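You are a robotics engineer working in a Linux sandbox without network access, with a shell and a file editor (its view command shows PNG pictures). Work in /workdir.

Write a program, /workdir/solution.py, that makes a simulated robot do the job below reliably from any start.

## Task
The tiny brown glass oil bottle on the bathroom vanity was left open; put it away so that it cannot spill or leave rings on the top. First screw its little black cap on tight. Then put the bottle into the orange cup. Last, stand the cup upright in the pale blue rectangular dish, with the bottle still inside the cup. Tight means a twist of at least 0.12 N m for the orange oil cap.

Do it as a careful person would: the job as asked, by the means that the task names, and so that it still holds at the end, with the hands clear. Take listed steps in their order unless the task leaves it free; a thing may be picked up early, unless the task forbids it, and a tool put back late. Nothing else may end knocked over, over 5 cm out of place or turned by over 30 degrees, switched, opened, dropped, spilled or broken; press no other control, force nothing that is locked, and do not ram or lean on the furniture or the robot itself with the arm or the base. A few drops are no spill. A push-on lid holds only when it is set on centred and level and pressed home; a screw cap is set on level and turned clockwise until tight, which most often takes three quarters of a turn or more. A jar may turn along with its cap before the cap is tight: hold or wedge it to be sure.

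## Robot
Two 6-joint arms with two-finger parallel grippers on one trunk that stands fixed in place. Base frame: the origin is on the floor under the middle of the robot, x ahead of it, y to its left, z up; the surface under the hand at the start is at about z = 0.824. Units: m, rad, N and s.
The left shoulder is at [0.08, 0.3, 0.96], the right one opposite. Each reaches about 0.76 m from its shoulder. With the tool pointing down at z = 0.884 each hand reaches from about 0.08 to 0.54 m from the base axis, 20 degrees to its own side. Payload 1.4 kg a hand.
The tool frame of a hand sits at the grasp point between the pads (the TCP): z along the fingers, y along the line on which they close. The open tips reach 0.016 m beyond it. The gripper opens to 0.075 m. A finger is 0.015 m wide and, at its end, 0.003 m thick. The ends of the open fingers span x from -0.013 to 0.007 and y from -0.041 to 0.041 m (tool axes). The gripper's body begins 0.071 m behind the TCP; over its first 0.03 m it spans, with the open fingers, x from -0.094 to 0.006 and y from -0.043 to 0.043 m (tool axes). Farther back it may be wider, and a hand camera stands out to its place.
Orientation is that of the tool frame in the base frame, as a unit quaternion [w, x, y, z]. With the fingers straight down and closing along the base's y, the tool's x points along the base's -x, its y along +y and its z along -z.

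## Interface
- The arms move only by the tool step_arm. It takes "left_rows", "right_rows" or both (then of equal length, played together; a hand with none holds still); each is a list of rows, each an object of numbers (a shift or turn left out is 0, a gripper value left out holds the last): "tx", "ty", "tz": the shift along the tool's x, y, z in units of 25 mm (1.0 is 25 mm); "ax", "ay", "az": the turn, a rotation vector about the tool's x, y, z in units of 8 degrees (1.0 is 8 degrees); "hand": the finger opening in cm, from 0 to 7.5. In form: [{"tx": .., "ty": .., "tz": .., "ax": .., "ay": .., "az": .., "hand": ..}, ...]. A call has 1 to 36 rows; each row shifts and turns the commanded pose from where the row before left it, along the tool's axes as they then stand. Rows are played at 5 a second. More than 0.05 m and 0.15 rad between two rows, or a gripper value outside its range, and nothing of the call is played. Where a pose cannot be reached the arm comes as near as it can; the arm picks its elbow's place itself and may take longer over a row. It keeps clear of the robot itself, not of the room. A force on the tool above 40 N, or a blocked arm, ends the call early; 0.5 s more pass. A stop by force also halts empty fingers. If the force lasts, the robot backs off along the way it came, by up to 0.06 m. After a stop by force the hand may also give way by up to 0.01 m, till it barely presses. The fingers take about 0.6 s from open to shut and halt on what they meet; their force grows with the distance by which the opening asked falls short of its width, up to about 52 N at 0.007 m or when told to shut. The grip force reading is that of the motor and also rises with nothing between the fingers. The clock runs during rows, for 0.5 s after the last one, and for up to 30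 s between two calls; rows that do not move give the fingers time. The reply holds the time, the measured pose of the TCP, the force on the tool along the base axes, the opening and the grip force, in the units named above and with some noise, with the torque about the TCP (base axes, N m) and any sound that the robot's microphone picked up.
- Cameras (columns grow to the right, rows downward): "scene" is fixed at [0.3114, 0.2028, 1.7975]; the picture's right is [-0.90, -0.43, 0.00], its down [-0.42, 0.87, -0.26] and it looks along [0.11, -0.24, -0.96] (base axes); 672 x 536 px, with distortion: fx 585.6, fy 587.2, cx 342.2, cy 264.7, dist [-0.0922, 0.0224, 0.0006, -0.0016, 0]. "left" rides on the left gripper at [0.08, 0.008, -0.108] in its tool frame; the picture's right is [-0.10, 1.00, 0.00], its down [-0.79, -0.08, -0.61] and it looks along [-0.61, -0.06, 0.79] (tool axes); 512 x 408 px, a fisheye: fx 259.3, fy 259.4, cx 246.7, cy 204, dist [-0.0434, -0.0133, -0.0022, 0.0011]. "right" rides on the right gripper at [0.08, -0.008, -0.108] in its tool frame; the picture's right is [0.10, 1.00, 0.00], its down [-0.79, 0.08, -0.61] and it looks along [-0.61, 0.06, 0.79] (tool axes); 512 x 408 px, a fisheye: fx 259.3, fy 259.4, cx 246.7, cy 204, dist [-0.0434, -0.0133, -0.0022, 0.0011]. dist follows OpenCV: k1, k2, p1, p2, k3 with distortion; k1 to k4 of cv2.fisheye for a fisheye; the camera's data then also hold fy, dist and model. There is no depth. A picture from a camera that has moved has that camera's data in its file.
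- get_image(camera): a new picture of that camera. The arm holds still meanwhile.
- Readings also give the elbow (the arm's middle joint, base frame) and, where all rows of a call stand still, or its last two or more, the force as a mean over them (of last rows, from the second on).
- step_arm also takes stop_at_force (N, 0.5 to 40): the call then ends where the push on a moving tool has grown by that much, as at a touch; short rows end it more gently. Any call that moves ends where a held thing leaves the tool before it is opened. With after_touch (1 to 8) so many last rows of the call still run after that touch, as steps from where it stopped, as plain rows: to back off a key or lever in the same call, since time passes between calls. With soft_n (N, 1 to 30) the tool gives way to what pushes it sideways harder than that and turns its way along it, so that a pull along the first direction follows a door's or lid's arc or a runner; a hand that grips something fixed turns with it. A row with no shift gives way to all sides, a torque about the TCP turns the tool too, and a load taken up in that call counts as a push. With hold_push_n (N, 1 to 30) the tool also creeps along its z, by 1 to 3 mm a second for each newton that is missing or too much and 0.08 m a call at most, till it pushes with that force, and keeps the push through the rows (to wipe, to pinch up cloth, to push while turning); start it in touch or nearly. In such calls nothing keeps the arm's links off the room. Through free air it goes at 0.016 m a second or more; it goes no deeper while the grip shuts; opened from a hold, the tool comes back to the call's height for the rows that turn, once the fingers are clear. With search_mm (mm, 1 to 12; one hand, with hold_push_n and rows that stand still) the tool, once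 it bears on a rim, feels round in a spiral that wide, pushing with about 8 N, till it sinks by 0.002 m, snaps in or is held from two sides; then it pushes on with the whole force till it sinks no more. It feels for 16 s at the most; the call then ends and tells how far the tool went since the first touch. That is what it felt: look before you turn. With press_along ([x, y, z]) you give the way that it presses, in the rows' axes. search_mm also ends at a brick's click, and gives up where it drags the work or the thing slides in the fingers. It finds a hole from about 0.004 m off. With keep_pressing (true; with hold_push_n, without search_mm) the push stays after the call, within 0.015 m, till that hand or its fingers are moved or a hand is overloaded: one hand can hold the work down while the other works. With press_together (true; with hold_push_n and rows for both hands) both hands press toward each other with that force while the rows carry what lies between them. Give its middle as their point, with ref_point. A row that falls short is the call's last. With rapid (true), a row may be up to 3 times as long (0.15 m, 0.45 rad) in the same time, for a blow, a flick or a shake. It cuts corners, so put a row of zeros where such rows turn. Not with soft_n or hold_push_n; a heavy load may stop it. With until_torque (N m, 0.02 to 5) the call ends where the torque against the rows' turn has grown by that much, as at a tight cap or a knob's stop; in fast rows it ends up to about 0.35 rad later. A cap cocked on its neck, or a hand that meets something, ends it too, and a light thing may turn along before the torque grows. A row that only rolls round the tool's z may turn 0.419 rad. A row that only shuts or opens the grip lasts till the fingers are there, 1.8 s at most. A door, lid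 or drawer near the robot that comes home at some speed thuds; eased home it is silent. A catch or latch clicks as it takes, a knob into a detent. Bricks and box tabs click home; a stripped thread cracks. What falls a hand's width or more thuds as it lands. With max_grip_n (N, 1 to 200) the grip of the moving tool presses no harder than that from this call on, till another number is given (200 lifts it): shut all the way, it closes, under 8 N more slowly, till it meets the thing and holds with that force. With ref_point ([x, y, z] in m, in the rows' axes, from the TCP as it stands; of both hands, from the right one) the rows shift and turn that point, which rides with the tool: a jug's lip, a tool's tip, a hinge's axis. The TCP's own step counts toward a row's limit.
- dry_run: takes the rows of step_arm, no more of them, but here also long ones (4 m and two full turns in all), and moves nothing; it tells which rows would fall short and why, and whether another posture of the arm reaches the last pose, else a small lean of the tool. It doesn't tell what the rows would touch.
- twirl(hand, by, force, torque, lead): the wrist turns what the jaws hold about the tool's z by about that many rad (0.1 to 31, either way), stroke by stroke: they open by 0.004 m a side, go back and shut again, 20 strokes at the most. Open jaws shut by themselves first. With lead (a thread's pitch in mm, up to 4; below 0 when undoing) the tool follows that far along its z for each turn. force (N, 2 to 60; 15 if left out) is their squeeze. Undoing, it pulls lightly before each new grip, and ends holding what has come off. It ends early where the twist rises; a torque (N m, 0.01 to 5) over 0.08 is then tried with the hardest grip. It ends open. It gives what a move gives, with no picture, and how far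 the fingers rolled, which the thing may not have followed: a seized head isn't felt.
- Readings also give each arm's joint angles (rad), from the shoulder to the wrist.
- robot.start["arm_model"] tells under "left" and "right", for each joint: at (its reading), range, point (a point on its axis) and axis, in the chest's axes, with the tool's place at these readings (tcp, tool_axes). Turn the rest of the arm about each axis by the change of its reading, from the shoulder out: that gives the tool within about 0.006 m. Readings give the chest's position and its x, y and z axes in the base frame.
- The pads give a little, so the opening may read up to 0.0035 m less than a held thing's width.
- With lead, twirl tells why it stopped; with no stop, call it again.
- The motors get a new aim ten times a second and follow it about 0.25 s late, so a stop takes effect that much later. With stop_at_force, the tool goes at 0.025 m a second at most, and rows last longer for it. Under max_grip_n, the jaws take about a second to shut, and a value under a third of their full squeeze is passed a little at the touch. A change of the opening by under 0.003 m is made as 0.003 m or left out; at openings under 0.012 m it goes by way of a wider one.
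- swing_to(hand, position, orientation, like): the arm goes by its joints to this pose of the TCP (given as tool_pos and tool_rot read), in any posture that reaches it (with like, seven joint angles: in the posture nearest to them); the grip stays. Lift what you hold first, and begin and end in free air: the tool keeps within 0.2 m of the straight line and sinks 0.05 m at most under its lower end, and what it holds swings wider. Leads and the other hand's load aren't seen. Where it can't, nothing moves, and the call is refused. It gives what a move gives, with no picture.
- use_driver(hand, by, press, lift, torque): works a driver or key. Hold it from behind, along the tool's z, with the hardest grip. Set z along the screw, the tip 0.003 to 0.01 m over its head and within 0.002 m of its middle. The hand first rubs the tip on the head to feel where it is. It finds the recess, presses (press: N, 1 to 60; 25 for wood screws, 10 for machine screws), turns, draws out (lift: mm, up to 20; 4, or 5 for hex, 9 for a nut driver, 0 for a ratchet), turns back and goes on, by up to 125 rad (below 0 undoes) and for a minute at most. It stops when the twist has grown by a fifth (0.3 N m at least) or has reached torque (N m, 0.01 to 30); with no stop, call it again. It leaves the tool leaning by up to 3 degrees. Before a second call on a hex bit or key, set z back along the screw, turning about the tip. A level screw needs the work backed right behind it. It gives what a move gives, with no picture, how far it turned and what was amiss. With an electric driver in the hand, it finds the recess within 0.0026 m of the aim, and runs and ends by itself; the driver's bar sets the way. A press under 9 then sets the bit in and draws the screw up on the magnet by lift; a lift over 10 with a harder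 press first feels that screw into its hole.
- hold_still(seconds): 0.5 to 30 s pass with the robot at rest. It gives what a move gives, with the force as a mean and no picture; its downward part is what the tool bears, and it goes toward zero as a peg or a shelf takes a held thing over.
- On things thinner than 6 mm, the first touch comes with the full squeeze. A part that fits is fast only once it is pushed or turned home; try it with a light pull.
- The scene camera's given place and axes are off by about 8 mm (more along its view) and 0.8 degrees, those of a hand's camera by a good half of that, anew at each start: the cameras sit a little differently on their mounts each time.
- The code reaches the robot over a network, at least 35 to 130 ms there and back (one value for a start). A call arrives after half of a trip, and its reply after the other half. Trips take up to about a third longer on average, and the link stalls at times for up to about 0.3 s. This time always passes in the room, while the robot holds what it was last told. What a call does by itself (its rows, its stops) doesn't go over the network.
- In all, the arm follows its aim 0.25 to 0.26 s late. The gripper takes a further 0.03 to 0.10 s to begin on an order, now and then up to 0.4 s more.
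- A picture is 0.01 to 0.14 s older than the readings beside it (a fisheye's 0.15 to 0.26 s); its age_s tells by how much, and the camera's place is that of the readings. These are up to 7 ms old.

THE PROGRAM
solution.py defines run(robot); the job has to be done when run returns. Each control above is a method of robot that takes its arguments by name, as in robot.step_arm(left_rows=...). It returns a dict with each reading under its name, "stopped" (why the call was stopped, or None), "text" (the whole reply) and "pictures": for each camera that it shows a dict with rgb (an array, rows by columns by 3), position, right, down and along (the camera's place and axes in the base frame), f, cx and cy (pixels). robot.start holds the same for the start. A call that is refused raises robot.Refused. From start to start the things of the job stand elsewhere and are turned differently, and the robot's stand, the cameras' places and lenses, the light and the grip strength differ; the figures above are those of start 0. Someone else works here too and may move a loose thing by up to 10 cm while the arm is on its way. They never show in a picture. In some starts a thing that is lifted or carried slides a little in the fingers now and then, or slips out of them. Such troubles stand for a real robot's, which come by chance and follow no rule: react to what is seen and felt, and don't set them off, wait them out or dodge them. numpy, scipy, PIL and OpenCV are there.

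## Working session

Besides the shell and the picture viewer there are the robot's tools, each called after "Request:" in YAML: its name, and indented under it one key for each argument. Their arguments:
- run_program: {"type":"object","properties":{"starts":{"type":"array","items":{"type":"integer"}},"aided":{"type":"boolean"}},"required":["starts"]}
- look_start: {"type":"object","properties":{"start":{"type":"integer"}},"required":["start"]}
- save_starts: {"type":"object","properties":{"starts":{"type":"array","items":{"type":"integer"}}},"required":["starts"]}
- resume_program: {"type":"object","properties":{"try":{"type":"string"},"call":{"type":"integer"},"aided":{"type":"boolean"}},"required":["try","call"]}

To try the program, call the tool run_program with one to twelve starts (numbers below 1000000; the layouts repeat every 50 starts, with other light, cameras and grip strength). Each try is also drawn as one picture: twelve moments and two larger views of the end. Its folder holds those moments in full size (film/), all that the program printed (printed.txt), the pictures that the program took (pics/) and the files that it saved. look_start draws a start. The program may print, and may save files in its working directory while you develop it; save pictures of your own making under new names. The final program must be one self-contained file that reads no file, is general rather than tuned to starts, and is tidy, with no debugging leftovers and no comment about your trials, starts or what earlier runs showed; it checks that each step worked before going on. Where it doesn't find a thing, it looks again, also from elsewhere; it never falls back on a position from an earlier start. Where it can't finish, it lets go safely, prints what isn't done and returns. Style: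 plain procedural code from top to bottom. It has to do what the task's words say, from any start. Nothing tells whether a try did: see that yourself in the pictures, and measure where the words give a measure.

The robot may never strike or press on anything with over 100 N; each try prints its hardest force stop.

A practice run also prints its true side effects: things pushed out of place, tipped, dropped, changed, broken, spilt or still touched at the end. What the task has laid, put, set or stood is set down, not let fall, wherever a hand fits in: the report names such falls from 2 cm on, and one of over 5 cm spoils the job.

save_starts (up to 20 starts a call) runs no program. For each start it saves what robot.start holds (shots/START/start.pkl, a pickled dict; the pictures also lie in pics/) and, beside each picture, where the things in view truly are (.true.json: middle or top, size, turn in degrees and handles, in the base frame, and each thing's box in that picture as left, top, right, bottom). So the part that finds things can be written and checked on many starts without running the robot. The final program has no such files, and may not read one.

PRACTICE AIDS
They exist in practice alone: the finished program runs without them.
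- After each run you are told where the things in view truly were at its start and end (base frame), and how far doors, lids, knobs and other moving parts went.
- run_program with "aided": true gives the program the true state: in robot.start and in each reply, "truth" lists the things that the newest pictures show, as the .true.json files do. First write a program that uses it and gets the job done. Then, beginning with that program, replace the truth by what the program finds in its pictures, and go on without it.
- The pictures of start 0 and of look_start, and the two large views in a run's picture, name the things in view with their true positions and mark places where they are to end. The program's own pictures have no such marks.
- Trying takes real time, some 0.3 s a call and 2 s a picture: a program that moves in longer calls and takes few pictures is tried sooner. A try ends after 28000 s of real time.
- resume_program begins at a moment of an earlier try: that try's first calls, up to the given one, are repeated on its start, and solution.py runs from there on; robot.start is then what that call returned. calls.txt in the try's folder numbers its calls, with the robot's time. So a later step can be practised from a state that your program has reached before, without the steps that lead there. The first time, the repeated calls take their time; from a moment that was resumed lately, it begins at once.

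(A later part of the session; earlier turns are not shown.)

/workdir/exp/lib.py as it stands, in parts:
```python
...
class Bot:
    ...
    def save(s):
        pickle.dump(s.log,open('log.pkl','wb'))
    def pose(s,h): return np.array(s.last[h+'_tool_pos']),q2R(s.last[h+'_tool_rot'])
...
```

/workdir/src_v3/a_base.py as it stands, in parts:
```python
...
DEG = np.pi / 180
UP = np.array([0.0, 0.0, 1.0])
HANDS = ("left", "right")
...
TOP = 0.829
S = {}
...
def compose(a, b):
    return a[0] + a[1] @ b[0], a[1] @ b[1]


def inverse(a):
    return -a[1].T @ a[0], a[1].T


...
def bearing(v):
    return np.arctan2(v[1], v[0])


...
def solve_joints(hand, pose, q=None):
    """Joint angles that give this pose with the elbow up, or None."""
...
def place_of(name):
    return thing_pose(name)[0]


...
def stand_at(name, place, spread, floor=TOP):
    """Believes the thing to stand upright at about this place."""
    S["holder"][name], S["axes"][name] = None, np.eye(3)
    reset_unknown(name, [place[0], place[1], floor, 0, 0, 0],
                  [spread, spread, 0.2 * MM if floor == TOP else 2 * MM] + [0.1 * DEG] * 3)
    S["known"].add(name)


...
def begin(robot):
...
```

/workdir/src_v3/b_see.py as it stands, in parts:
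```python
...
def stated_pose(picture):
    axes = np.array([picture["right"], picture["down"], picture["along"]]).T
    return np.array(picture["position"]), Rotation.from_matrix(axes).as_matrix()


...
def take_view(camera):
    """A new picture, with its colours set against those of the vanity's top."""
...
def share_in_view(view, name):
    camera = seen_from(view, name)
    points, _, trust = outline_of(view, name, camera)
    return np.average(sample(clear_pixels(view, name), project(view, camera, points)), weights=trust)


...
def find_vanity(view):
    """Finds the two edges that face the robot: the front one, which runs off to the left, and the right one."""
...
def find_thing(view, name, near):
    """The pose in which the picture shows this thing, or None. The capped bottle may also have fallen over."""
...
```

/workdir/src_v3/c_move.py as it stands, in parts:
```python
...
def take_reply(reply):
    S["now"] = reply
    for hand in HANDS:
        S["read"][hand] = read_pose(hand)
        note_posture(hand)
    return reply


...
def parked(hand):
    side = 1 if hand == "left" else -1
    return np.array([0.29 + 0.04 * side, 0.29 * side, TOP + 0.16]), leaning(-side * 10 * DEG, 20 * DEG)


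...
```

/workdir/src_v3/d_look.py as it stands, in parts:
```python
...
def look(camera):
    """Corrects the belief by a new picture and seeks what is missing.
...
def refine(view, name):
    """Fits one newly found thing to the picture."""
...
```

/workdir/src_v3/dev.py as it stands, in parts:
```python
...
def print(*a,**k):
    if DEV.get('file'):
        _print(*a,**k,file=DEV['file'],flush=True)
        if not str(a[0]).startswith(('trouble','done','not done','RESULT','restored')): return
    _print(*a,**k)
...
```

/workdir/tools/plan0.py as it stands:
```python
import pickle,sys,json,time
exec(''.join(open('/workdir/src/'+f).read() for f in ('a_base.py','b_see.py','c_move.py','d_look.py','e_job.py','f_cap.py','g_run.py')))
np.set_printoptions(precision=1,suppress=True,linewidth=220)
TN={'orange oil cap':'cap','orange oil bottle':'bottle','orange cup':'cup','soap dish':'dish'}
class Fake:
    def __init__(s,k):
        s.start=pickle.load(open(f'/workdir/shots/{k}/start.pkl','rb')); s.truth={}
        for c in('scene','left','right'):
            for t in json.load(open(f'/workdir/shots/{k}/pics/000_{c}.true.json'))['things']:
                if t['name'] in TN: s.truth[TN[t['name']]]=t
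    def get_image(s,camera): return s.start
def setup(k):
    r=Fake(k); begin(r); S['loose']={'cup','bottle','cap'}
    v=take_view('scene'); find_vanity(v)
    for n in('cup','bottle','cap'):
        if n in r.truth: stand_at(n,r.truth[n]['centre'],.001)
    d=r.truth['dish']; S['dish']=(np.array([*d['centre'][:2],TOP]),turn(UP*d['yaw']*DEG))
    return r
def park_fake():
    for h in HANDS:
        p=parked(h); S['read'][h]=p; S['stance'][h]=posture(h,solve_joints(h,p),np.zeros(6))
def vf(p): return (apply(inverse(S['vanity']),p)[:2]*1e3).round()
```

```bash
cd /workdir && cat src/f_cap.py src/g_run.py
```

```text
# ---------------------------------------------------------------- capping the bottle
# The right hand holds the bottle low and nearly level, with its camera hanging off the vanity's edge.
# The left hand works above it, from the side.

LEAN = 16 * DEG


def turning_range(place, holder, tilts, first):
    """The longest run of azimuths, clockwise from first, at which the left hand can have the cap on the neck."""
    runs = [[]]
    for azimuth in azimuth_of(holder[0]) + np.arange(first, -136, -7.5) * DEG:
        if all(room_for("left", GRIPS["top"], place, azimuth, tilt, [UP * 0.035], ["cap"], holder) > 0.006
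               for tilt in tilts):
            runs[-1].append(azimuth)
        else:
            runs.append([])
    return max(runs, key=len)[:9]


def plan_turning(place, holder, cap_tilt):
    """The azimuths and lean for setting the cap on, and the tilt and azimuths for tightening it, or None."""
    for lean in (LEAN, -LEAN) if cap_tilt < 42 * DEG else (-LEAN,):
        setting = turning_range(place, holder, [cap_tilt, cap_tilt + lean], -90)
        if len(setting) > 1:
            for tilt in np.array([20, 25, 30, 40]) * DEG:
                stroke = turning_range(place, holder, [tilt], -45)
                if len(stroke) > 4:
                    return {"setting": setting[:4], "lean": lean, "tilt": tilt, "stroke": stroke}
    return None


def plan_hold(place, cap_tilt, least_room):
    """The azimuth and tilt at which the right hand holds a bottle at this place, and the plan of turning, or None."""
    body = GRIPS["body"]
    for tilts in ((88, 85), (81,)):
        for azimuth in bearing(S["vanity"][1][:, 0]) + np.arange(75, 24, -5) * DEG:
            tilt = next((tilt for tilt in np.array(tilts) * DEG
                         if room_for("right", body, place, azimuth, tilt, way_in(body, azimuth)) > least_room), None)
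            turning = tilt and plan_turning(place, (grip_pose(body, place, azimuth, tilt), body["width"]), cap_tilt)
            if turning:
                return azimuth, tilt, turning
    return None


def place_to_hold(cap_tilt):
    """The nearest place along the front at which the bottle can be held, also if it ends a little off, or None."""
    misses = np.array([[0, 0, 0], [5, 5, 0], [5, -5, 0]]) * MM @ S["vanity"][1].T
    for depth in (0.035, 0.026, 0.02):
        for place, gap in front_places("bottle", [depth]):
            if gap > 0.02 and all(plan_hold(place + miss, cap_tilt, 0.01) for miss in misses):
                return place
    return None


def hold_bottle(cap_tilt):
    """Has the right hand hold the bottle, after bringing that to the front if need be."""
    plan = plan_hold(place_of("bottle"), cap_tilt, 0.009)
    if not plan:
        goal = place_to_hold(cap_tilt)
        if goal is None:
            move_cup(lambda: place_to_hold(cap_tilt))
            raise Trouble("there was no room to hold the bottle")
        shift_thing(GRIPS["waist"], goal, WAIST_TILTS)
        plan = plan_hold(place_of("bottle"), cap_tilt, 0.007)
    if not plan:
        raise Trouble("the bottle cannot be held where it stands")
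    azimuth, tilt, turning = plan
    grasp("right", GRIPS["body"], azimuth, tilt)
    look("right")
    holder = grip_pose(GRIPS["body"], place_of("bottle"), azimuth, tilt), opening("right")
    S["turning"] = plan_turning(place_of("bottle"), holder, cap_tilt) or turning


def cap_from_neck(azimuth):
    """Where the cap's mouth is from the top of the neck: ahead along azimuth, aside and up."""
    return (place_of("cap") - apply(thing_pose("bottle"), UP * NECK_TOP)) @ turn(UP * azimuth)


def over_neck(azimuth, offset, lean=0.0):
    """The left hand's pose that has the cap's mouth at this offset from the top of the neck, leaning so far back."""
    bottle = thing_pose("bottle")
    axis = unit(bottle[1][:, 2] - heading(azimuth) * np.tan(lean))
    return bringing("cap", apply(bottle, UP * NECK_TOP) + turn(UP * azimuth) @ offset, azimuth, axis)


def feel_rim(azimuth, way):
    """Brings the cap over the neck and touches the neck's rim with its edge. Gives the height of that touch."""
    behind = np.array([-5.5 * way, 0, 0])
    travel("left", over_neck(azimuth, behind + UP * 0.035), 0.11, step=0.018)
    check_load("left")
    settle("left", over_neck(azimuth, behind + UP * 0.022), 2 * MM, 2)
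    check_load("left")
    settle("left", over_neck(azimuth, behind + UP * 0.01), 1.5 * MM, 2)
    ease_to("left", over_neck(azimuth, behind), 2.5)
    if cap_from_neck(azimuth)[2] < -7 * MM:
        raise Trouble("the cap does not meet the neck")
    return cap_from_neck(azimuth)[2]


def comes_off(azimuth, rim):
    """Lifts the cap lightly from the neck. If the thread has taken it, it is pressed down again."""
    ease_to("left", over_neck(azimuth, np.r_[cap_from_neck(azimuth)[:2], rim + 0.011]))
    if cap_from_neck(azimuth)[2] > rim + 0.003:
        return True
    ease_to("left", over_neck(azimuth, np.r_[cap_from_neck(azimuth)[:2], rim - 0.003]), 3.0)
    return False


def hook_on(azimuth, lean, aside, rim):
    """Draws the leaning cap over the neck until its low edge catches, and rights it. Tells whether it is on."""
    way, caught = np.sign(lean) * MM, rim - 2.7 * MM
    settle("left", over_neck(azimuth, [-4.5 * way, aside, rim + 0.006], lean), 1.2 * MM, 3)
    for forward in range(-3, 19, 3):
        ease_to("left", over_neck(azimuth, [forward * way, aside, rim - 0.002], lean), 2.0)
        ahead, _, up = cap_from_neck(azimuth)
        if up < caught or ahead / way > 8:
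            break
    for left_over in (lean, lean / 2):
        ease_to("left", over_neck(azimuth, [ahead - 2.5 * way, aside, rim - 0.003], left_over), 3.0)
    if not holds("left", GRIPS["cap"]):
        raise Trouble("the cap has slipped out")
    return rim - 9 * MM < cap_from_neck(azimuth)[2] < caught


def seat_cap(azimuth, lean):
    rim, asides = feel_rim(azimuth, np.sign(lean) * MM), [0, 2 * MM, -2 * MM]
    while comes_off(azimuth, rim):
        if not asides:
            raise Trouble("the cap does not go over the neck")
        if hook_on(azimuth, lean, asides.pop(0), rim):
            break


def twist_cap(angle, limit):
    """Turns the cap clockwise while pressing it down, then opens the fingers. Tells whether the twist rose to limit."""
    start, (foot, axes) = tool_pose("left"), thing_pose("bottle")
    aims = [shifted(as_read("left", turned_about(start, foot, -axes[:, 2] * part)), -UP * 0.003)
            for part in np.linspace(0, angle, 5)[1:]]
    stop = command("left", aims, swing=0.05, until_torque=limit)
    twist = (S["now"]["left_ft_torque"][2] - S["now"]["right_ft_torque"][2]) / 2
    stopped = "torque" in (stop or "") or twist > 0.19
    S["turned"] += 0 if stopped else azimuth_of(start) - azimuth_of(tool_pose("left"))
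    set_fingers("left", GRIPS["top"]["open"])
    return stopped


def plan_cap():
    return plan_carry(["left"], GRIPS["cap"], None, 0.11, CAP_TILTS)


def put_cap_on():
    locate("cup", "bottle", "cap")
    if not plan_cap():
        move_cup(plan_cap)
        locate("cup", "bottle", "cap")
    plan = plan_cap()
    if not plan:
        raise Trouble("the cap is out of reach")
    _, tilt, azimuth = plan
    hold_bottle(tilt)
    grasp("left", GRIPS["cap"], azimuth, tilt)
    raise_to("left", 0.02)
    check_load("left")
    setting = S["turning"]["setting"]
    seat_cap(setting[0], S["turning"]["lean"])
    S["turned"] = 0.0
    twist_cap(setting[0] - setting[-1], 0.15)
    del S["grip"]["left"]
    S["holder"]["cap"] = None
    S["known"].discard("cap")
    S["shape"]["bottle"] = SHAPES["bottle"][:1] + [SHAPES["cap"][0] + UP * CAP_SEAT]
    S["done"].add("cap on")


def grip_cap():
    """Takes the open left hand round to the start of a stroke and shuts it on the cap."""
    top, tilt, azimuths = GRIPS["top"], S["turning"]["tilt"], S["turning"]["stroke"]
    point, present = apply(thing_pose("bottle"), UP * top["height"]), azimuth_of(tool_pose("left"))
    way = [tool_at(point, leaning(azimuth, tilt), top["depth"]) for azimuth in azimuths[::-1]
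           if azimuth > present - 4 * DEG or azimuth == azimuths[0]]
    go("left", *way, swing=0.14)
    settle("left", way[-1])
    set_fingers("left", 0, top["force"])
    if opening("left") < 0.0135:
        set_fingers("left", top["open"])
        S["done"].discard("cap on")
        S["shape"]["bottle"] = SHAPES["bottle"]
        S["loose"].add("cap")
        raise Trouble("the cap is not on the neck")
    if not (holds("left", top) and holds("right", GRIPS["body"])):
        raise Trouble("the fingers did not close on the cap")


def tighten_cap():
    """Turns the cap stroke by stroke until three strokes in a row meet its stop."""
    top = GRIPS["top"]
    if "right" not in S["grip"]:
        locate("cup", "bottle")
        hold_bottle(30 * DEG)
        set_fingers("left", top["open"])
        pose = grip_pose(top, place_of("bottle"), S["turning"]["stroke"][-1], S["turning"]["tilt"])
        travel("left", shifted(pose, UP * 0.035))
        look("left")
        go("left", grip_pose(top, place_of("bottle"), azimuth_of(pose), tilt_of(pose)), step=0.005)
    stops = 0
    for _ in range(24):
        grip_cap()
        stopped = twist_cap(np.ptp(S["turning"]["stroke"]), 0.25 if stops else 0.15)
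        stops = stops + 1 if stopped and S["turned"] > 120 * DEG else 0
        if stops == 3:
            break
    else:
        raise Trouble("the cap does not run down its thread to the stop")
    S["done"].add("cap tight")
    go("left", shifted(tool_pose("left"), UP * 0.04), step=0.008)
    park("left")
    release("right")


# ---------------------------------------------------------------- putting it away

OVER_CUP = 0.1
OVER_DISH = 0.036
INLAND = 0.055
NEARLY_LEVEL = 86 * DEG


def room_in_cup(pose, width):
    """How near the fingers, at this pose and opening, come to the cup's wall from inside."""
    edges = hand_model(round(width / MM))["edges"]
    v = apply(pose, edges[edges[:, 2] > -0.06]) - place_of("cup")
    wall = CUP_MOUTH - 0.066 * np.maximum(height("cup") - v[:, 2], 0)
    return least_gap(np.c_[wall - np.hypot(v[:, 0], v[:, 1]), v[:, 2] - height("cup")])


def place_in_cup(azimuth):
    """The place on the cup's floor that leaves the most room for the fingers that hold the bottle."""
    places = [place_of("cup") + UP * CUP_FLOOR + heading(azimuth) * ahead * MM for ahead in range(9)]
    return max(places, key=lambda place: room_in_cup(bringing("bottle", place, azimuth), GRIPS["top"]["open"]))


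def bottle_shows_in_cup(view):
    """Whether something dark stands within the cup's rim, in a picture from above."""
    rim = place_of("cup") + lathe([(0.8 * CUP_MOUTH / MM, height("cup") / MM)])
    colours = view["colour"][paint(view, camera_pose(view), [rim]) > 0]
    wall = np.average(colours.max(1), weights=likeness("cup", colours) + 1e-6)
    return np.percentile(colours.max(1), 5) < 0.55 * wall


def check_cup():
    """Finds the cup and makes sure that the bottle is in it."""
    locate("cup")
    if not any(bottle_shows_in_cup(take_view("scene")) for _ in range(2)):
        S["done"].discard("bottle in cup")
        S["loose"].add("bottle")
        raise Trouble("the bottle is not in the cup")


def takes_lying(hand, place, azimuth, tilt, least_room=0.008):
    """Whether the hand, so turned, can take a bottle that lies at this place."""
    return room_for(hand, GRIPS["lying"], place, azimuth, tilt, way_in(GRIPS["lying"], azimuth)) > least_room


def from_above(place, direction, slack=0.0):
    """A hand that can take a bottle that lies so from nearly straight above, and its tilt; or None."""
    for tilt in np.array([-4, 3, 10]) * DEG:
        for hand in HANDS:
            farther = place + unit((place - shoulder(hand)) * [1, 1, 0]) * slack
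            if all(takes_lying(hand, spot, direction, tilt, 0.008 + slack / 2) for spot in (farther, place)):
                return hand, tilt
    return None


def plan_standing():
    """How a hand takes the lying bottle from above, and where it stands it up by turning level; or None."""
    grip, direction = GRIPS["lying"], bearing(thing_pose("bottle")[1][:, 2])
    taking = from_above(place_for(grip), direction)
    if taking:
        for place, gap in front_places("bottle", [0.045]) + front_places("bottle", [0.03]):
            merit, azimuth = best_azimuth(taking[0], grip, place, NEARLY_LEVEL, 0.02)
            if gap > 0.02 and merit > -1:
                return taking[0], direction, taking[1], grip_pose(grip, place, azimuth, NEARLY_LEVEL)
    return None


def handy_ways_to_lie():
    """The places and directions in which the bottle could lie, clear of the rest, to be taken from above."""
    for place, _ in front_places("bottle", [INLAND]) + front_places("bottle", [0.04]):
        middle = place + UP * radius("bottle")
        for direction in np.arange(-120, 121, 20) * DEG:
            axis = middle + np.outer([-0.027, 0, 0.04], heading(direction))
            spot = middle - UP * GRIPS["lying"]["height"]
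            if gaps_to_things(axis, ["bottle"]).min() > 0.024 and from_above(spot, direction, 0.008):
                yield spot, direction


def plan_laying():
    """How a hand takes the lying bottle as it can, and where it lays it to be taken from above; or None."""
    grip, direction = GRIPS["lying"], bearing(thing_pose("bottle")[1][:, 2])
    takings = [(hand, back, tilt) for tilt in np.array([0, 15, 25, 35, 45]) * DEG for hand in HANDS
               for back in (0, np.pi) if takes_lying(hand, place_for(grip), direction + back, tilt)]
    for place, wanted in handy_ways_to_lie() if takings else []:
        for hand, back, tilt in takings:
            start = grip_pose(grip, place_for(grip), direction + back, tilt)
            goal = grip_pose(grip, place, wanted + back, tilt)
            if takes_lying(hand, place, wanted + back, tilt) and all(
                    reachable(hand, shifted(between(start, goal, t), UP * 0.02)) for t in (0.25, 0.5, 0.75)):
                return hand, direction + back, tilt, goal
    return None


def plan_for_lying():
    return plan_standing() or plan_laying()


def stand_bottle_up():
    """Stands the lying bottle up, after laying it more handily if need be."""
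    for _ in range(4):
        plan = plan_for_lying()
        if plan:
            hand, azimuth, tilt, goal = plan
            grasp(hand, GRIPS["lying"], azimuth, tilt)
            leave_at(hand, goal)
            look(hand)
        else:
            move_cup(plan_for_lying)
        locate("cup", "bottle")
        if lean_of("bottle") < 30 * DEG:
            return
    raise Trouble("the bottle does not stand")


def plan_into_cup():
    return plan_carry(HANDS, GRIPS["top"], place_of("cup") + UP * CUP_FLOOR, OVER_CUP, TOP_TILTS, ["cup"])


def bring_bottle_into_cup():
    if not plan_into_cup():
        move_cup(plan_into_cup)
    hand = pick_up(GRIPS["top"], plan_into_cup())
    beside = next((place for place, gap in front_places("bottle", [INLAND])
                   if gap > 0.025 and flat_distance(place, place_of("cup")) < 0.1
                   and all(azimuth_for(hand, place, lift) is not None for lift in (LOW, OVER_CUP))), place_of("bottle"))
    if flat_distance(beside, place_of("bottle")) > 0.012:
        carry(hand, beside, LOW)
    for _ in range(3):
        carry(hand, place_of("cup"), OVER_CUP, ["cup"])
        look("scene")
        if "cup" in look(hand)[0] and flat_distance(place_of("bottle"), place_of("cup")) < 0.012:
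            break
    else:
        raise Trouble("the cup is not under the bottle")
    azimuth = azimuth_of(tool_pose(hand))
    settle(hand, bringing("bottle", place_of("cup") + UP * (OVER_CUP - 0.005), azimuth), 2 * MM, 2)
    for level in (0.06, 0.03):
        pose = bringing("bottle", place_in_cup(azimuth) + UP * level, azimuth)
        go(hand, pose, step=0.005)
        settle(hand, pose, 2 * MM, 2)
    lower(hand, place_in_cup(azimuth))
    release(hand, TOP + CUP_FLOOR)


def put_bottle_in_cup():
    locate("cup")
    if not bottle_shows_in_cup(take_view("scene")):
        locate("bottle")
        if lean_of("bottle") > 30 * DEG:
            stand_bottle_up()
        bring_bottle_into_cup()
    S["known"].discard("bottle")
    S["loose"].discard("bottle")
    S["done"].add("bottle in cup")


def cup_is_in_dish():
    return np.all(np.abs(apply(inverse(S["dish"]), place_of("cup")))[:2] < DISH[:2] - 0.028)


def plan_into_dish():
    return plan_carry(HANDS, GRIPS["cup"], S["dish"][0] + UP * DISH_FLOOR, OVER_DISH, CUP_TILTS)


def put_cup_in_dish():
    check_cup()
    if cup_is_in_dish():
        S["done"].add("cup in dish")
        return
    if not plan_into_dish():
        move_cup(plan_into_dish)
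    hand = pick_up(GRIPS["cup"], plan_into_dish())
    halfway = min((place for place, gap in front_places("cup", [0.05])
                   if gap > 0.03 and apply(inverse(S["vanity"]), place)[1] > 0.14),
                  key=lambda place: flat_distance(place, S["dish"][0]), default=place_of("cup"))
    far = flat_distance(place_of("cup"), S["dish"][0]) > flat_distance(halfway, S["dish"][0]) + 0.03
    if far and azimuth_for(hand, halfway, LOW) is not None:
        carry(hand, halfway, LOW)
    for _ in range(3):
        look("scene")
        if flat_distance(place_of("cup"), S["dish"][0]) < 0.015:
            break
        carry(hand, S["dish"][0] + UP * DISH_FLOOR, OVER_DISH, ["dish"])
    else:
        raise Trouble("the dish is not under the cup")
    lower(hand, S["dish"][0] + UP * DISH_FLOOR)
    release(hand, TOP + DISH_FLOOR)
    check_cup()
    if not cup_is_in_dish():
        raise Trouble("the cup is not in the dish")
    S["done"].add("cup in dish")


# ---------------------------------------------------------------- the job

def let_go(hand):
    """Sets down what the hand holds, and takes the hand out of the way."""
    grip = S["grip"].get(hand)
    if grip:
        come_to_rest(hand)
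        home = S["taken_from"][grip["thing"]]
        if holds(hand, grip) and (grip is GRIPS["body"] or np.linalg.norm(place_of(grip["thing"]) - home) < 0.008):
            release(hand)
        elif holds(hand, grip):
            set_down(hand, [home])
        else:
            del S["grip"][hand]
            S["holder"][grip["thing"]] = None
            S["known"].discard(grip["thing"])
            S["loose"].add(grip["thing"])
    if tool_pose(hand)[0][2] < TOP + 0.11:
        set_fingers(hand, max(opening(hand), grip["open"] if grip else 0.03))
        command(hand, [shifted(read_pose(hand), UP * 0.05)], step=0.008)
    park(hand)


def clear_hands():
    for hand in HANDS * 2:
        try:
            let_go(hand)
        except (Trouble, S["robot"].Refused) as trouble:
            print("trouble while letting go:", trouble)


STEPS = {"things found": survey, "cap on": put_cap_on, "cap tight": tighten_cap,
         "bottle in cup": put_bottle_in_cup, "cup in dish": put_cup_in_dish}


def run(robot):
    begin(robot)
    for _ in range(10):
        try:
            if S["grip"]:
                raise Trouble("a hand has not been able to let go")
            for result, step in STEPS.items():
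                if result not in S["done"]:
                    step()
            print("done: the capped bottle stands in the cup, and the cup in the dish")
            return
        except (Trouble, robot.Refused) as trouble:
            print("trouble:", trouble)
            clear_hands()
    print("not done:", ", ".join(result for result in STEPS if result not in S["done"]))
```

```bash
cd /workdir && cat > /tmp/r1.py <<'EOF'
exec(open('/workdir/tools/plan0.py').read())
from PIL import Image
D='/workdir/runs/041_start836069/pics/'
class R:
    start=pickle.load(open('/workdir/shots/836069/start.pkl','rb'))
    def get_image(s,camera): return {'pictures':{camera:s.pic}}
truth=Fake(836069).truth
for k,t in truth.items(): print(k,t)
rob=R(); begin(rob); S['now']=dict(S['now'])
def setpose(h,pose,width=.075):
    q=solve_joints(h,pose); x,y,z,w=Rotation.from_matrix(pose[1]).as_quat()
    take_reply(dict(S['now'],**{h+'_tool_pos':list(pose[0]),h+'_tool_rot':[w,x,y,z],h+'_joint angles':list(np.insert(q,2,0)),h+'_width':width}))
def load(n,cam):
    p=json.load(open(f'{D}{n:03d}_{cam}.json')); p['rgb']=np.array(Image.open(f'{D}{n:03d}_{cam}.png').convert('RGB')); rob.pic=p
    for h in HANDS:
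        setpose(h, compose(stated_pose(p),inverse(S['mount'][cam])) if h==cam else parked(h))
def come_to_rest(h): pass
def show(tag):
    print(tag,'vanity',(S['vanity'][0]*1e3).round(),round(bearing(S['vanity'][1][:,0])/DEG,1),{n:((place_of(n)*1e3).round().tolist(),vf(place_of(n)).tolist()) for n in S['known']},'dish',S['dish'] and ((S['dish'][0]*1e3).round(),vf(S['dish'][0]),round(bearing(S['dish'][1][:,0])/DEG)))
load(4,'scene'); find_vanity(take_view('scene'))
for n,c in ((5,'scene'),(8,'left'),(13,'left'),(19,'left'),(24,'right'),(28,'right')):
    load(n,c); o=look(c); show((n,c,o))
load(30,'scene'); find_vanity(take_view('scene')); S['dish']=None
for n in (31,32,33):
    load(n,'scene'); o=look('scene'); show((n,o))
EOF
python /tmp/r1.py; head -50 runs/041_start836069/calls.txt | cut -c1-110
```

```text
bottle {'name': 'orange oil bottle', 'centre': [0.386, 0.004, 0.858], 'size': [0.028, 0.028, 0.059], 'yaw': -107.0, 'tilt': 0, 'foot_top_z': [0.829, 0.888], 'box': [450, 188, 489, 243]}
cup {'name': 'orange cup', 'centre': [0.566, 0.153, 0.872], 'size': [0.068, 0.066, 0.085], 'yaw': 83.0, 'tilt': 0, 'foot_top_z': [0.829, 0.914], 'box': [417, 270, 484, 352]}
dish {'name': 'soap dish', 'centre': [0.456, -0.115, 0.839], 'size': [0.13, 0.09, 0.02], 'yaw': 136.0, 'tilt': 0, 'foot_top_z': [0.829, 0.849], 'box': [273, 174, 420, 293]}
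cap {'name': 'orange oil cap', 'centre': [0.643, 0.205, 0.837], 'size': [0.019, 0.019, 0.016], 'yaw': -45.0, 'tilt': 0, 'foot_top_z': [0.829, 0.845], 'box': [428, 308, 439, 322]}
(5, 'scene', ({'bottle', 'cup', 'cap'}, {'bottle', 'dish', 'cup', 'cap'})) vanity [298. -57. 829.] -44.5 {'bottle': ([596.0, 154.0, 829.0], [65.0, 359.0]), 'cup': ([561.0, 158.0, 829.0], [37.0, 338.0]), 'cap': ([639.0, 211.0, 829.0], [55.0, 430.0])} dish (array([ 450., -107.,  829.]), array([143.,  71.]), -44)
(8, 'left', ({'cup', 'fingers', 'cap'}, set())) vanity [298. -57. 829.] -44.5 {'bottle': ([608.0, 149.0, 829.0], [77.0, 364.0]), 'cup': ([575.0, 154.0, 829.0], [50.0, 344.0]), 'cap': ([650.0, 204.0, 829.0], [68.0, 433.0])} dish (array([ 450., -107.,  829.]), array([143.,  71.]), -44)
(13, 'left', ({'cup', 'fingers', 'cap'}, set())) vanity [298. -57. 829.] -44.5 {'bottle': ([618.0, 146.0, 829.0], [86.0, 369.0]), 'cup': ([584.0, 151.0, 829.0], [58.0, 348.0]), 'cap': ([660.0, 201.0, 829.0], [77.0, 438.0])} dish (array([ 450., -107.,  829.]), array([143.,  71.]), -44)
(19, 'left', ({'cup', 'fingers', 'cap'}, set())) vanity [298. -57. 829.] -44.5 {'bottle': ([622.0, 145.0, 829.0], [89.0, 371.0]), 'cup': ([588.0, 150.0, 829.0], [62.0, 351.0]), 'cap': ([665.0, 201.0, 829.0], [81.0, 441.0])} dish (array([ 450., -107.,  829.]), array([143.,  71.]), -44)
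(24, 'right', ({'cup', 'fingers'}, set())) vanity [298. -57. 829.] -44.5 {'bottle': ([619.0, 140.0, 829.0], [90.0, 365.0]), 'cup': ([584.0, 145.0, 829.0], [62.0, 345.0]), 'cap': ([661.0, 195.0, 829.0], [82.0, 435.0])} dish (array([ 450., -107.,  829.]), array([143.,  71.]), -44)
(28, 'right', ({'cup', 'fingers'}, set())) vanity [298. -57. 829.] -44.5 {'bottle': ([616.0, 138.0, 829.0], [90.0, 362.0]), 'cup': ([582.0, 143.0, 829.0], [62.0, 341.0]), 'cap': ([659.0, 193.0, 829.0], [82.0, 431.0])} dish (array([ 450., -107.,  829.]), array([143.,  71.]), -44)
(31, ({'bottle', 'cup', 'cap'}, {'dish'})) vanity [314. -71. 829.] -45.2 {'bottle': ([616.0, 138.0, 829.0], [64.0, 361.0]), 'cup': ([582.0, 143.0, 829.0], [36.0, 341.0]), 'cap': ([659.0, 193.0, 829.0], [55.0, 431.0])} dish (array([ 466., -119.,  829.]), array([140.,  74.]), -45)
(32, ({'bottle', 'cup', 'cap'}, set())) vanity [314. -71. 829.] -45.2 {'bottle': ([616.0, 138.0, 829.0], [64.0, 362.0]), 'cup': ([582.0, 143.0, 829.0], [36.0, 341.0]), 'cap': ([659.0, 193.0, 829.0], [55.0, 431.0])} dish (array([ 466., -119.,  829.]), array([140.,  74.]), -45)
(33, ({'bottle', 'cup', 'cap'}, set())) vanity [314. -71. 829.] -45.2 {'bottle': ([616.0, 138.0, 829.0], [64.0, 362.0]), 'cup': ([582.0, 143.0, 829.0], [36.0, 341.0]), 'cap': ([659.0, 193.0, 829.0], [55.0, 431.0])} dish (array([ 466., -119.,  829.]), array([140.,  74.]), -45)
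1 2.2 s step_arm
2 5.0 s step_arm
3 5.2 s get_image
4 5.5 s get_image
5 9.5 s step_arm
6 10.4 s step_arm
7 10.5 s get_image
8 14.0 s step_arm
9 14.8 s step_arm
10 15.6 s step_arm
11 15.8 s get_image
12 17.6 s step_arm
13 18.4 s step_arm
14 19.3 s step_arm
15 20.1 s step_arm
16 20.2 s get_image
17 22.8 s step_arm
18 27.2 s step_arm
19 28.0 s step_arm
20 28.1 s get_image
21 31.7 s step_arm
22 32.5 s step_arm
23 32.7 s get_image
24 37.5 s step_arm
25 37.7 s get_image
26 38.0 s get_image
27 39.0 s get_image
28 43.8 s get_image
29 48.6 s get_image
30 53.5 s get_image
31 58.7 s get_image
32 63.7 s get_image
33 68.5 s get_image
34 73.5 s get_image
35 78.5 s get_image
36 83.4 s get_image
```

```bash
cd /workdir && python - <<'EOF'
from PIL import Image
im=Image.open('runs/041_start836069/pics/005_scene.png').convert('RGB')
print(im.size)
im.crop((240,130,560,400)).resize((1280,1080),Image.LANCZOS).save('/tmp/v.png')
EOF
sed -n 1,140p src/b_see.py
```

```text
(672, 536)
# ---------------------------------------------------------------- cameras

def stated_pose(picture):
    axes = np.array([picture["right"], picture["down"], picture["along"]]).T
    return np.array(picture["position"]), Rotation.from_matrix(axes).as_matrix()


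def camera_pose(view, x=None):
    name = view["camera"]
    v = value(("camera", name), x)
    pose = compose(tool_pose(name, x), S["mount"][name]) if name in HANDS else stated_pose(view)
    return compose(pose, (v[:3], turn(v[3:])))


def bend(angle, k):
    a2 = angle * angle
    return angle * (1 + a2 * (k[0] + a2 * (k[1] + a2 * (k[2] + a2 * k[3]))))


def project(view, camera, points):
    """Pixels of points given in the frame in which the camera has this pose."""
    v, k = (points - camera[0]) @ camera[1], view["dist"]
    if view["model"] == "fisheye":
        r = np.hypot(v[..., 0], v[..., 1]) + 1e-12
        scale = bend(np.minimum(np.arctan2(r, v[..., 2]), 1.7), k) / r
        u, w = v[..., 0] * scale, v[..., 1] * scale
    else:
        depth = np.maximum(v[..., 2], 0.02)
        a, b = v[..., 0] / depth, v[..., 1] / depth
        r2 = np.minimum(a * a + b * b, 1.5)
        scale = 1 + r2 * (k[0] + r2 * (k[1] + r2 * k[4]))
        u = a * scale + 2 * k[2] * a * b + k[3] * (r2 + 2 * a * a)
        w = b * scale + k[2] * (r2 + 2 * b * b) + 2 * k[3] * a * b
    return np.stack([view["f"] * u + view["cx"], view["fy"] * w + view["cy"]], -1)


def fisheye_rays(view):
    """The line of sight of each pixel, in the camera's axes."""
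    if view["camera"] not in S["rays"]:
        rows, columns = np.indices(view["lit"].shape)
        u, w = (columns - view["cx"]) / view["f"], (rows - view["cy"]) / view["fy"]
        r, angles = np.hypot(u, w) + 1e-9, np.linspace(0, 1.5, 100)
        angle = np.interp(r, bend(angles, view["dist"]), angles)
        S["rays"][view["camera"]] = np.stack([u / r * np.sin(angle), w / r * np.sin(angle), np.cos(angle)], -1)
    return S["rays"][view["camera"]]


def take_view(camera):
    """A new picture, with its colours set against those of the vanity's top."""
    view = dict(S["robot"].get_image(camera=camera)["pictures"][camera], camera=camera)
    if camera in HANDS:
        S["read"][camera] = compose(stated_pose(view), inverse(S["mount"][camera]))
    view["raw"] = np.asarray(view["rgb"], np.float32)
    view["lit"] = cv2.erode((cv2.blur(view["raw"].max(2), (5, 5)) > 4).astype(np.uint8), np.ones((7, 7), np.uint8),
                            borderType=cv2.BORDER_CONSTANT, borderValue=0) > 0
    if camera not in S["white"]:
        S["white"][camera] = top_colour(view)
    view["colour"] = cv2.GaussianBlur(view["raw"], (0, 0), 0.6) / S["white"][camera]
    return view


def top_colour(view):
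    """The tint of what is bright at the height of the top ahead of the robot, which is mostly that top."""
    pixels = project(view, camera_pose(view), grid(np.arange(0.4, 0.85, 0.005), np.arange(-0.25, 0.25, 0.005), TOP))
    colours = sample(view["raw"], pixels)[sample(view["lit"], pixels)]
    level = colours.max(1)
    colour = np.median(colours[level >= np.median(level)], axis=0)
    return colour / colour.mean()


def sample(image, pixels):
    at = [pixels[..., 1], pixels[..., 0]]
    if image.ndim == 2:
        return map_coordinates(image, at, order=0)
    return np.stack([map_coordinates(image[..., c], at, order=1, mode="nearest") for c in range(3)], -1)


def ramp(v, low, high):
    return np.clip((v - low) / (high - low), 0, 1)


def likeness(name, colour):
    """How much a colour looks like that of this thing, from 0 to 1."""
    logs = np.log(colour + 10)
    red, yellow, level = logs[..., 0] - logs[..., 1], logs[..., 1] - logs[..., 2], colour.max(-1)
    if name == "cup":
        return ramp(red, 0.15, 0.3) * ramp(yellow, 0.2, 0.4) * ramp(level, 35, 65)
    if name == "bottle":
        return ramp(-level, -150, -110) * ramp(red, -0.1, 0.05)
    return ramp(-level, -180, -140) * ramp(-red, -0.35, -0.15)


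def contrast(name, inside, outside):
    """How much these colours on either side of an edge look like the outline of this thing."""
    darker = np.log(outside.max(-1) + 10) - np.log(inside.max(-1) + 10)
    if name == "cup":
        shaded = ramp(np.log((inside[..., 0] + 10) / (inside[..., 1] + 10)), 0.1, 0.25) * ramp(darker, 0.5, 0.9)
        return np.maximum(likeness(name, inside), shaded) * (1 - likeness(name, outside))
    return likeness(name, inside) * ramp(darker, 0.15, 0.5)


# ---------------------------------------------------------------- outlines

def part_outline(corners, eye, step):
    """Points round the outline of a convex part seen from eye, and the way it runs at each."""
    forward = unit(corners.mean(0) - eye)
    across = unit(np.cross(forward, np.eye(3)[np.argmin(np.abs(forward))]))
    v = (corners - eye) @ np.array([across, np.cross(forward, across), forward]).T
    flat = v[:, :2] / np.maximum(v[:, 2:], 0.05 * np.linalg.norm(v, axis=1, keepdims=True))
    order = cv2.convexHull((flat * 1000).astype(np.float32), clockwise=False, returnPoints=False)[:, 0]
    order = np.r_[order, order[0]]
    lengths = np.arccos(np.clip((unit(v[order[1:]]) * unit(v[order[:-1]])).sum(1), -1, 1)) + 1e-9
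    arc = np.r_[0, np.cumsum(lengths)]
    at = np.linspace(0, arc[-1], int(np.clip(arc[-1] / step, 16, 240)), endpoint=False)
    points = np.stack([np.interp(at, arc, corners[order, i]) for i in range(3)], 1)
    return points, unit(np.roll(points, -1, 0) - np.roll(points, 1, 0))


def pixels_and_normals(view, camera, points, ways):
    pixels = project(view, camera, points)
    along = unit(project(view, camera, points + ways * 1e-4) - pixels)
    return pixels, np.stack([along[..., 1], -along[..., 0]], -1)


def shape_outline(view, camera, parts):
    """The outline of a shape in its own frame, in which the camera has this pose."""
    outlines = [part_outline(part, camera[0], 1.5 / view["f"]) for part in parts]
    if len(parts) > 1:
        polygons = [project(view, camera, points).astype(np.float32) for points, _ in outlines]
        for i, (points, ways) in enumerate(outlines):
            free = [all(cv2.pointPolygonTest(other, (float(u), float(v)), True) < -0.5
                        for j, other in enumerate(polygons) if j != i) for u, v in polygons[i]]
            outlines[i] = points[free], ways[free]
    return np.vstack([o[0] for o in outlines]), np.vstack([o[1] for o in outlines])


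def finger_outline(hand):
    points, ways = [], []
    for side in (-1, 1):
        edge = (FINGER_EDGE + [0, opening(hand) / 2, 0]) * [1, side, 1]
```

View /tmp/v.png

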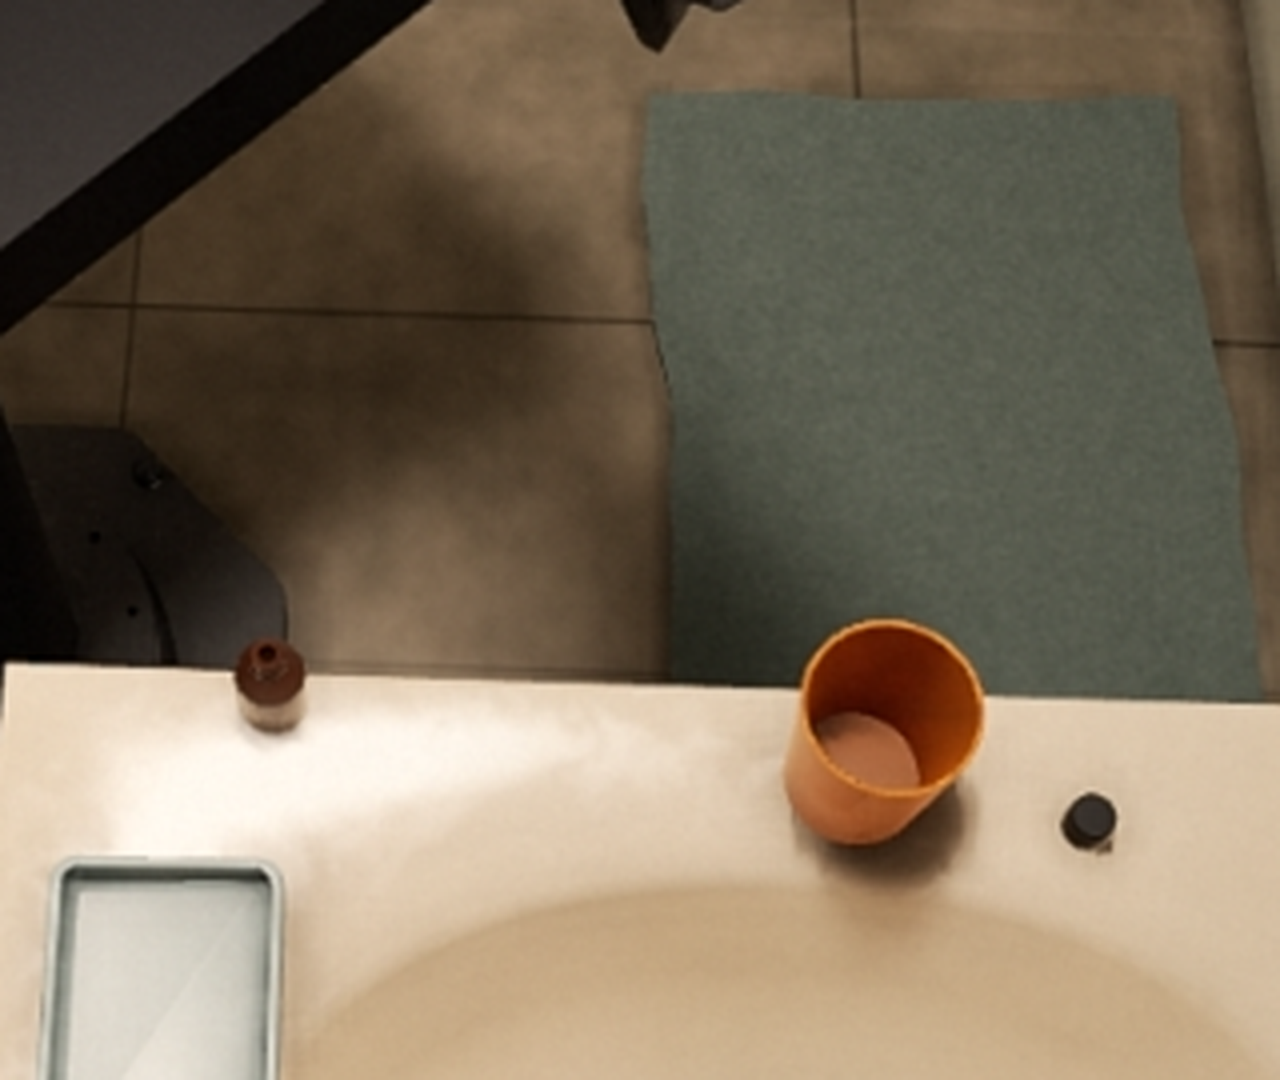

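```bash
cd /workdir; cat >> /tmp/r1.py <<'EOF'
print('----')
rob=R(); begin(rob); S['now']=dict(S['now'])
load(4,'scene'); find_vanity(take_view('scene'))
load(5,'scene'); v=take_view('scene')
print('bottle, no cup known',search(v,'bottle',[(0*UP,np.eye(3))]))
p=find_thing(v,'cup',None); stand_at('cup',p[0],.03); refine(v,'cup')
print('all',search(v,'bottle',[(0*UP,np.eye(3))])[0], 'near truth',search(v,'bottle',[(0*UP,np.eye(3))],np.array([.386,.004,TOP])))
_fit=fit_outlines
def fit_outlines(*a):
    o=_fit(*a); print('    ',{k:np.round(v,2).tolist() for k,v in o[2].items()}); return o
_s=search
def search(*a):
    o=_s(*a); print('     search',a[1],round(o[0],2),o[1] and (o[1][0]*1e3).round()); return o
for n,c in ((5,'scene'),(8,'left'),(13,'left'),(19,'left'),(24,'right'),(28,'right')):
    load(n,c); o=look(c); print(n,c,o, 'share', 'bottle' in S['known'] and share_in_view(take_view(c),'bottle'))
EOF
python /tmp/r1.py | sed -n '/^----/,$p'; grep -n "def gaps_to_things" -A22 src/c_move.py; cat tools/scenes.sh; ls tools; nproc
```

```text
----
bottle, no cup known (np.float64(0.4903357981903744), (array([0.6, 0.2, 0.8]), array([[1., 0., 0.],
       [0., 1., 0.],
       [0., 0., 1.]])))
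all 0.6671007386312774 near truth (np.float64(0.3932316902250347), (array([0.4, 0. , 0.8]), array([[1., 0., 0.],
       [0., 1., 0.],
       [0., 0., 1.]])))
     {'cup': [0.83, 1.0]}
     search bottle 0.67 [595. 155. 829.]
     {'bottle': [0.83, 0.52]}
     search cap 0.98 [638. 213. 829.]
     {'cap': [1.0, 1.0]}
5 scene ({'cap', 'cup', 'bottle'}, {'cap', 'dish', 'bottle'}) share 0.5247524752475246
     {'fingers': [0.96, 1.0], 'cup': [0.81, 1.0], 'cap': [1.0, 1.0]}
8 left ({'cup', 'cap', 'fingers'}, set()) share 0.0
     {'fingers': [1.0, 1.0], 'cup': [0.74, 1.0], 'cap': [1.0, 1.0]}
13 left ({'cup', 'cap', 'fingers'}, set()) share 0.0
     {'fingers': [0.94, 1.0], 'cup': [0.87, 1.0], 'cap': [1.0, 1.0]}
19 left ({'cup', 'cap', 'fingers'}, set()) share 0.0
     {'fingers': [0.97, 1.0], 'cup': [0.91, 0.88]}
24 right ({'cup', 'fingers'}, set()) share 0.0
     {'fingers': [0.88, 1.0], 'cup': [0.96, 0.82], 'bottle': [0.2, 0.2]}
     {'fingers': [0.88, 1.0], 'cup': [0.96, 0.79]}
     search bottle 0.26 [595. 115. 829.]
28 right ({'cup', 'fingers'}, set()) share 0.3252032520325203
133:def gaps_to_things(points, ignore=()):
134-    """How near these points come to the cap, the bottle, the cup and the dish."""
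135-    gaps = np.ones(4)
136-    for i, name in enumerate(SHAPES):
137-        if name in S["known"] and name not in ignore:
138-            x, y, z = apply(inverse(thing_pose(name)), points).T
139-            gaps[i] = least_gap(np.c_[np.hypot(x, y) - radius(name), z - height(name), -z - 0.01])
140-    if S["dish"] and "dish" not in ignore:
141-        gaps[3] = least_gap(np.abs(apply(inverse(S["dish"]), points)) - DISH)
142-    return gaps
143-
144-
145-def gap_between_hands(first, second):
146-    """The distance between two hands, each given by its pose and opening."""
147-    gaps = [0.05]
148-    for (pose, width), (other, other_width) in ((first, second), (second, first)):
149-        points = apply(compose(inverse(other), pose), hand_model(round(width / MM))["edges"])
150-        points = points[(np.abs(points - [0, 0, -0.09]) < [0.14, 0.1, 0.14]).all(1)]
151-        if len(points):
152-            faces = hand_model(round(other_width / MM))["faces"]
153-            gaps.append((faces[..., :3] @ points.T + faces[..., 3:]).max(1).min())
154-    return min(gaps)
155-
cd /workdir; python3 tools/scenes.py; (timeout 550 python3 tools/scenes.py 0 & timeout 550 python3 tools/scenes.py 1; wait)
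python3 - <<'E'
import pickle,numpy as np
np.set_printoptions(precision=2,suppress=True,linewidth=200)
O={**pickle.load(open('/tmp/sc0.pkl','rb')),**pickle.load(open('/tmp/sc1.pkl','rb'))}; print(len(O))
for n in('cup','bottle','cap','dish'):
    a=np.array([o[n] for o in O.values()],float); f=a[:,1]>=0
    print(n,'found',f.sum(),'score pct',np.percentile(a[f,0],[0,5,50]),'err',np.percentile(a[f,1],[50,95,100]),'rival',np.percentile(a[:,2],[50,95,100]) if n=='dish' else '')
    print('   bad:',[(k,round(float(o[n][0]),2),round(o[n][1])) for k,o in O.items() if o[n][1]>30 or o[n][1]<0 and (n=='dish' or k[0]!='s' or n=='cup')][:25])
print('van angle',np.percentile([o['van'][2] for o in O.values()],[0,5,95,100]))
print('white change',[(k,o['old'],o['white'],o['top']) for k,o in O.items() if abs(o['old']-o['white']).max()>.04][:12])
E
ba.py
boxpnp.py
cam.py
dishes.py
dishes.sh
ed.py
errmodel.py
fing.py
fric.py
fric2.py
held.py
jumps.py
kin.py
layouts.npy
mock.py
mockall.sh
mocklie.py
mockrand.py
mont.py
off.py
plan0.py
pnp.py
replay.py
scenes.py
scenes.sh
sil.py
slides.py
state.py
stiff.py
summ.py
tipping.py
wall.py
2
```

```bash
cd /workdir && cat tools/scenes.py; ls shots | wc -l; ls -d runs/0[34]*_start* | wc -l
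```

```text
"""python tools/scenes.py PART : scene perception on all shots and on the first scene picture of all runs"""
exec(open('/workdir/tools/plan0.py').read())
import glob,os
def old_white(view):
    pixels = cv2.blur(view["raw"], (5, 5))[::3, ::3].reshape(-1, 3)
    pixels = pixels[(pixels.max(1) < 250) & (pixels[:, 0] > 1.04 * pixels[:, 2])]
    level = pixels.mean(1); colour = np.median(pixels[level > np.percentile(level, 80)], axis=0); return colour / colour.mean()
if not os.path.exists('/tmp/scenes.pkl'):
    D={}
    for d in sorted(glob.glob('/workdir/shots/*')):
        f=Fake(int(d.split('/')[-1])); D['s'+d.split('/')[-1]]=(f.start,f.start,f.start,f.truth)
    for p in sorted(glob.glob('/workdir/runs/02[1245]*/log.pkl')):
        L=pickle.load(open(p,'rb')); i=next(i for i,e in enumerate(L) if e[0]=='get_image'); T={}
        for e in L[:60]:
            for t in e[2].get('truth',[]):
                if t['name'] in TN: T.setdefault(TN[t['name']],t)
        D[p.split('/')[-2][1:].replace('_start','/')]=(L[0][2],L[i-1][2],L[i][2],T)
    pickle.dump(D,open('/tmp/scenes.pkl','wb'))
D=pickle.load(open('/tmp/scenes.pkl','rb'))
class F:
    def get_image(s,camera): return s.pic
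def load(k):
    r=F(); r.start,now,r.pic,T=D[k]; begin(r); take_reply(now); return T
if __name__=='__main__' and len(sys.argv)>1:
  out={}
  for k in list(D)[int(sys.argv[1])::2]:
    T=load(k); v=take_view('scene'); find_vanity(v); o={'white':S['white']['scene'],'old':old_white(v),'van':np.r_[S['vanity'][0][:2]*1e3,bearing(S['vanity'][1][:,0])/DEG]}
    sc={}; _s=search
    def search(view,name,rests,near=None):
        r=_s(view,name,rests,near); sc[name]=r[0]; return r
    play=lambda *a,**k:None
    seen=look('scene')[0]; search=_s
    for n in SHAPES: o[n]=(sc.get(n,0),flat_distance(place_of(n),np.array(T[n]['centre']))*1e3 if n in S['known'] and n in T else -1,n in T)
    points = apply(S["vanity"], grid(np.arange(-0.1, 0.45, DISH_CELL), np.arange(-0.1, 0.7, DISH_CELL)))
    s=(dish_scores(v,points,np.arange(0,np.pi,5*DEG))*on_ledge(points)).max(0); far=np.linalg.norm(points[...,:2]-T['dish']['centre'][:2],axis=-1)>.07
    o['dish']=(s[~far].max(),flat_distance(S['dish'][0],np.array(T['dish']['centre']))*1e3 if S['dish'] else -1,s[far].max())
    px=project(v,camera_pose(v),np.array([.62,0.05,TOP])).astype(int); o['top']=v['raw'][px[1],px[0]]
    out[k]=o
  pickle.dump(out,open(f'/tmp/sc{sys.argv[1]}.pkl','wb'))
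113
55
```

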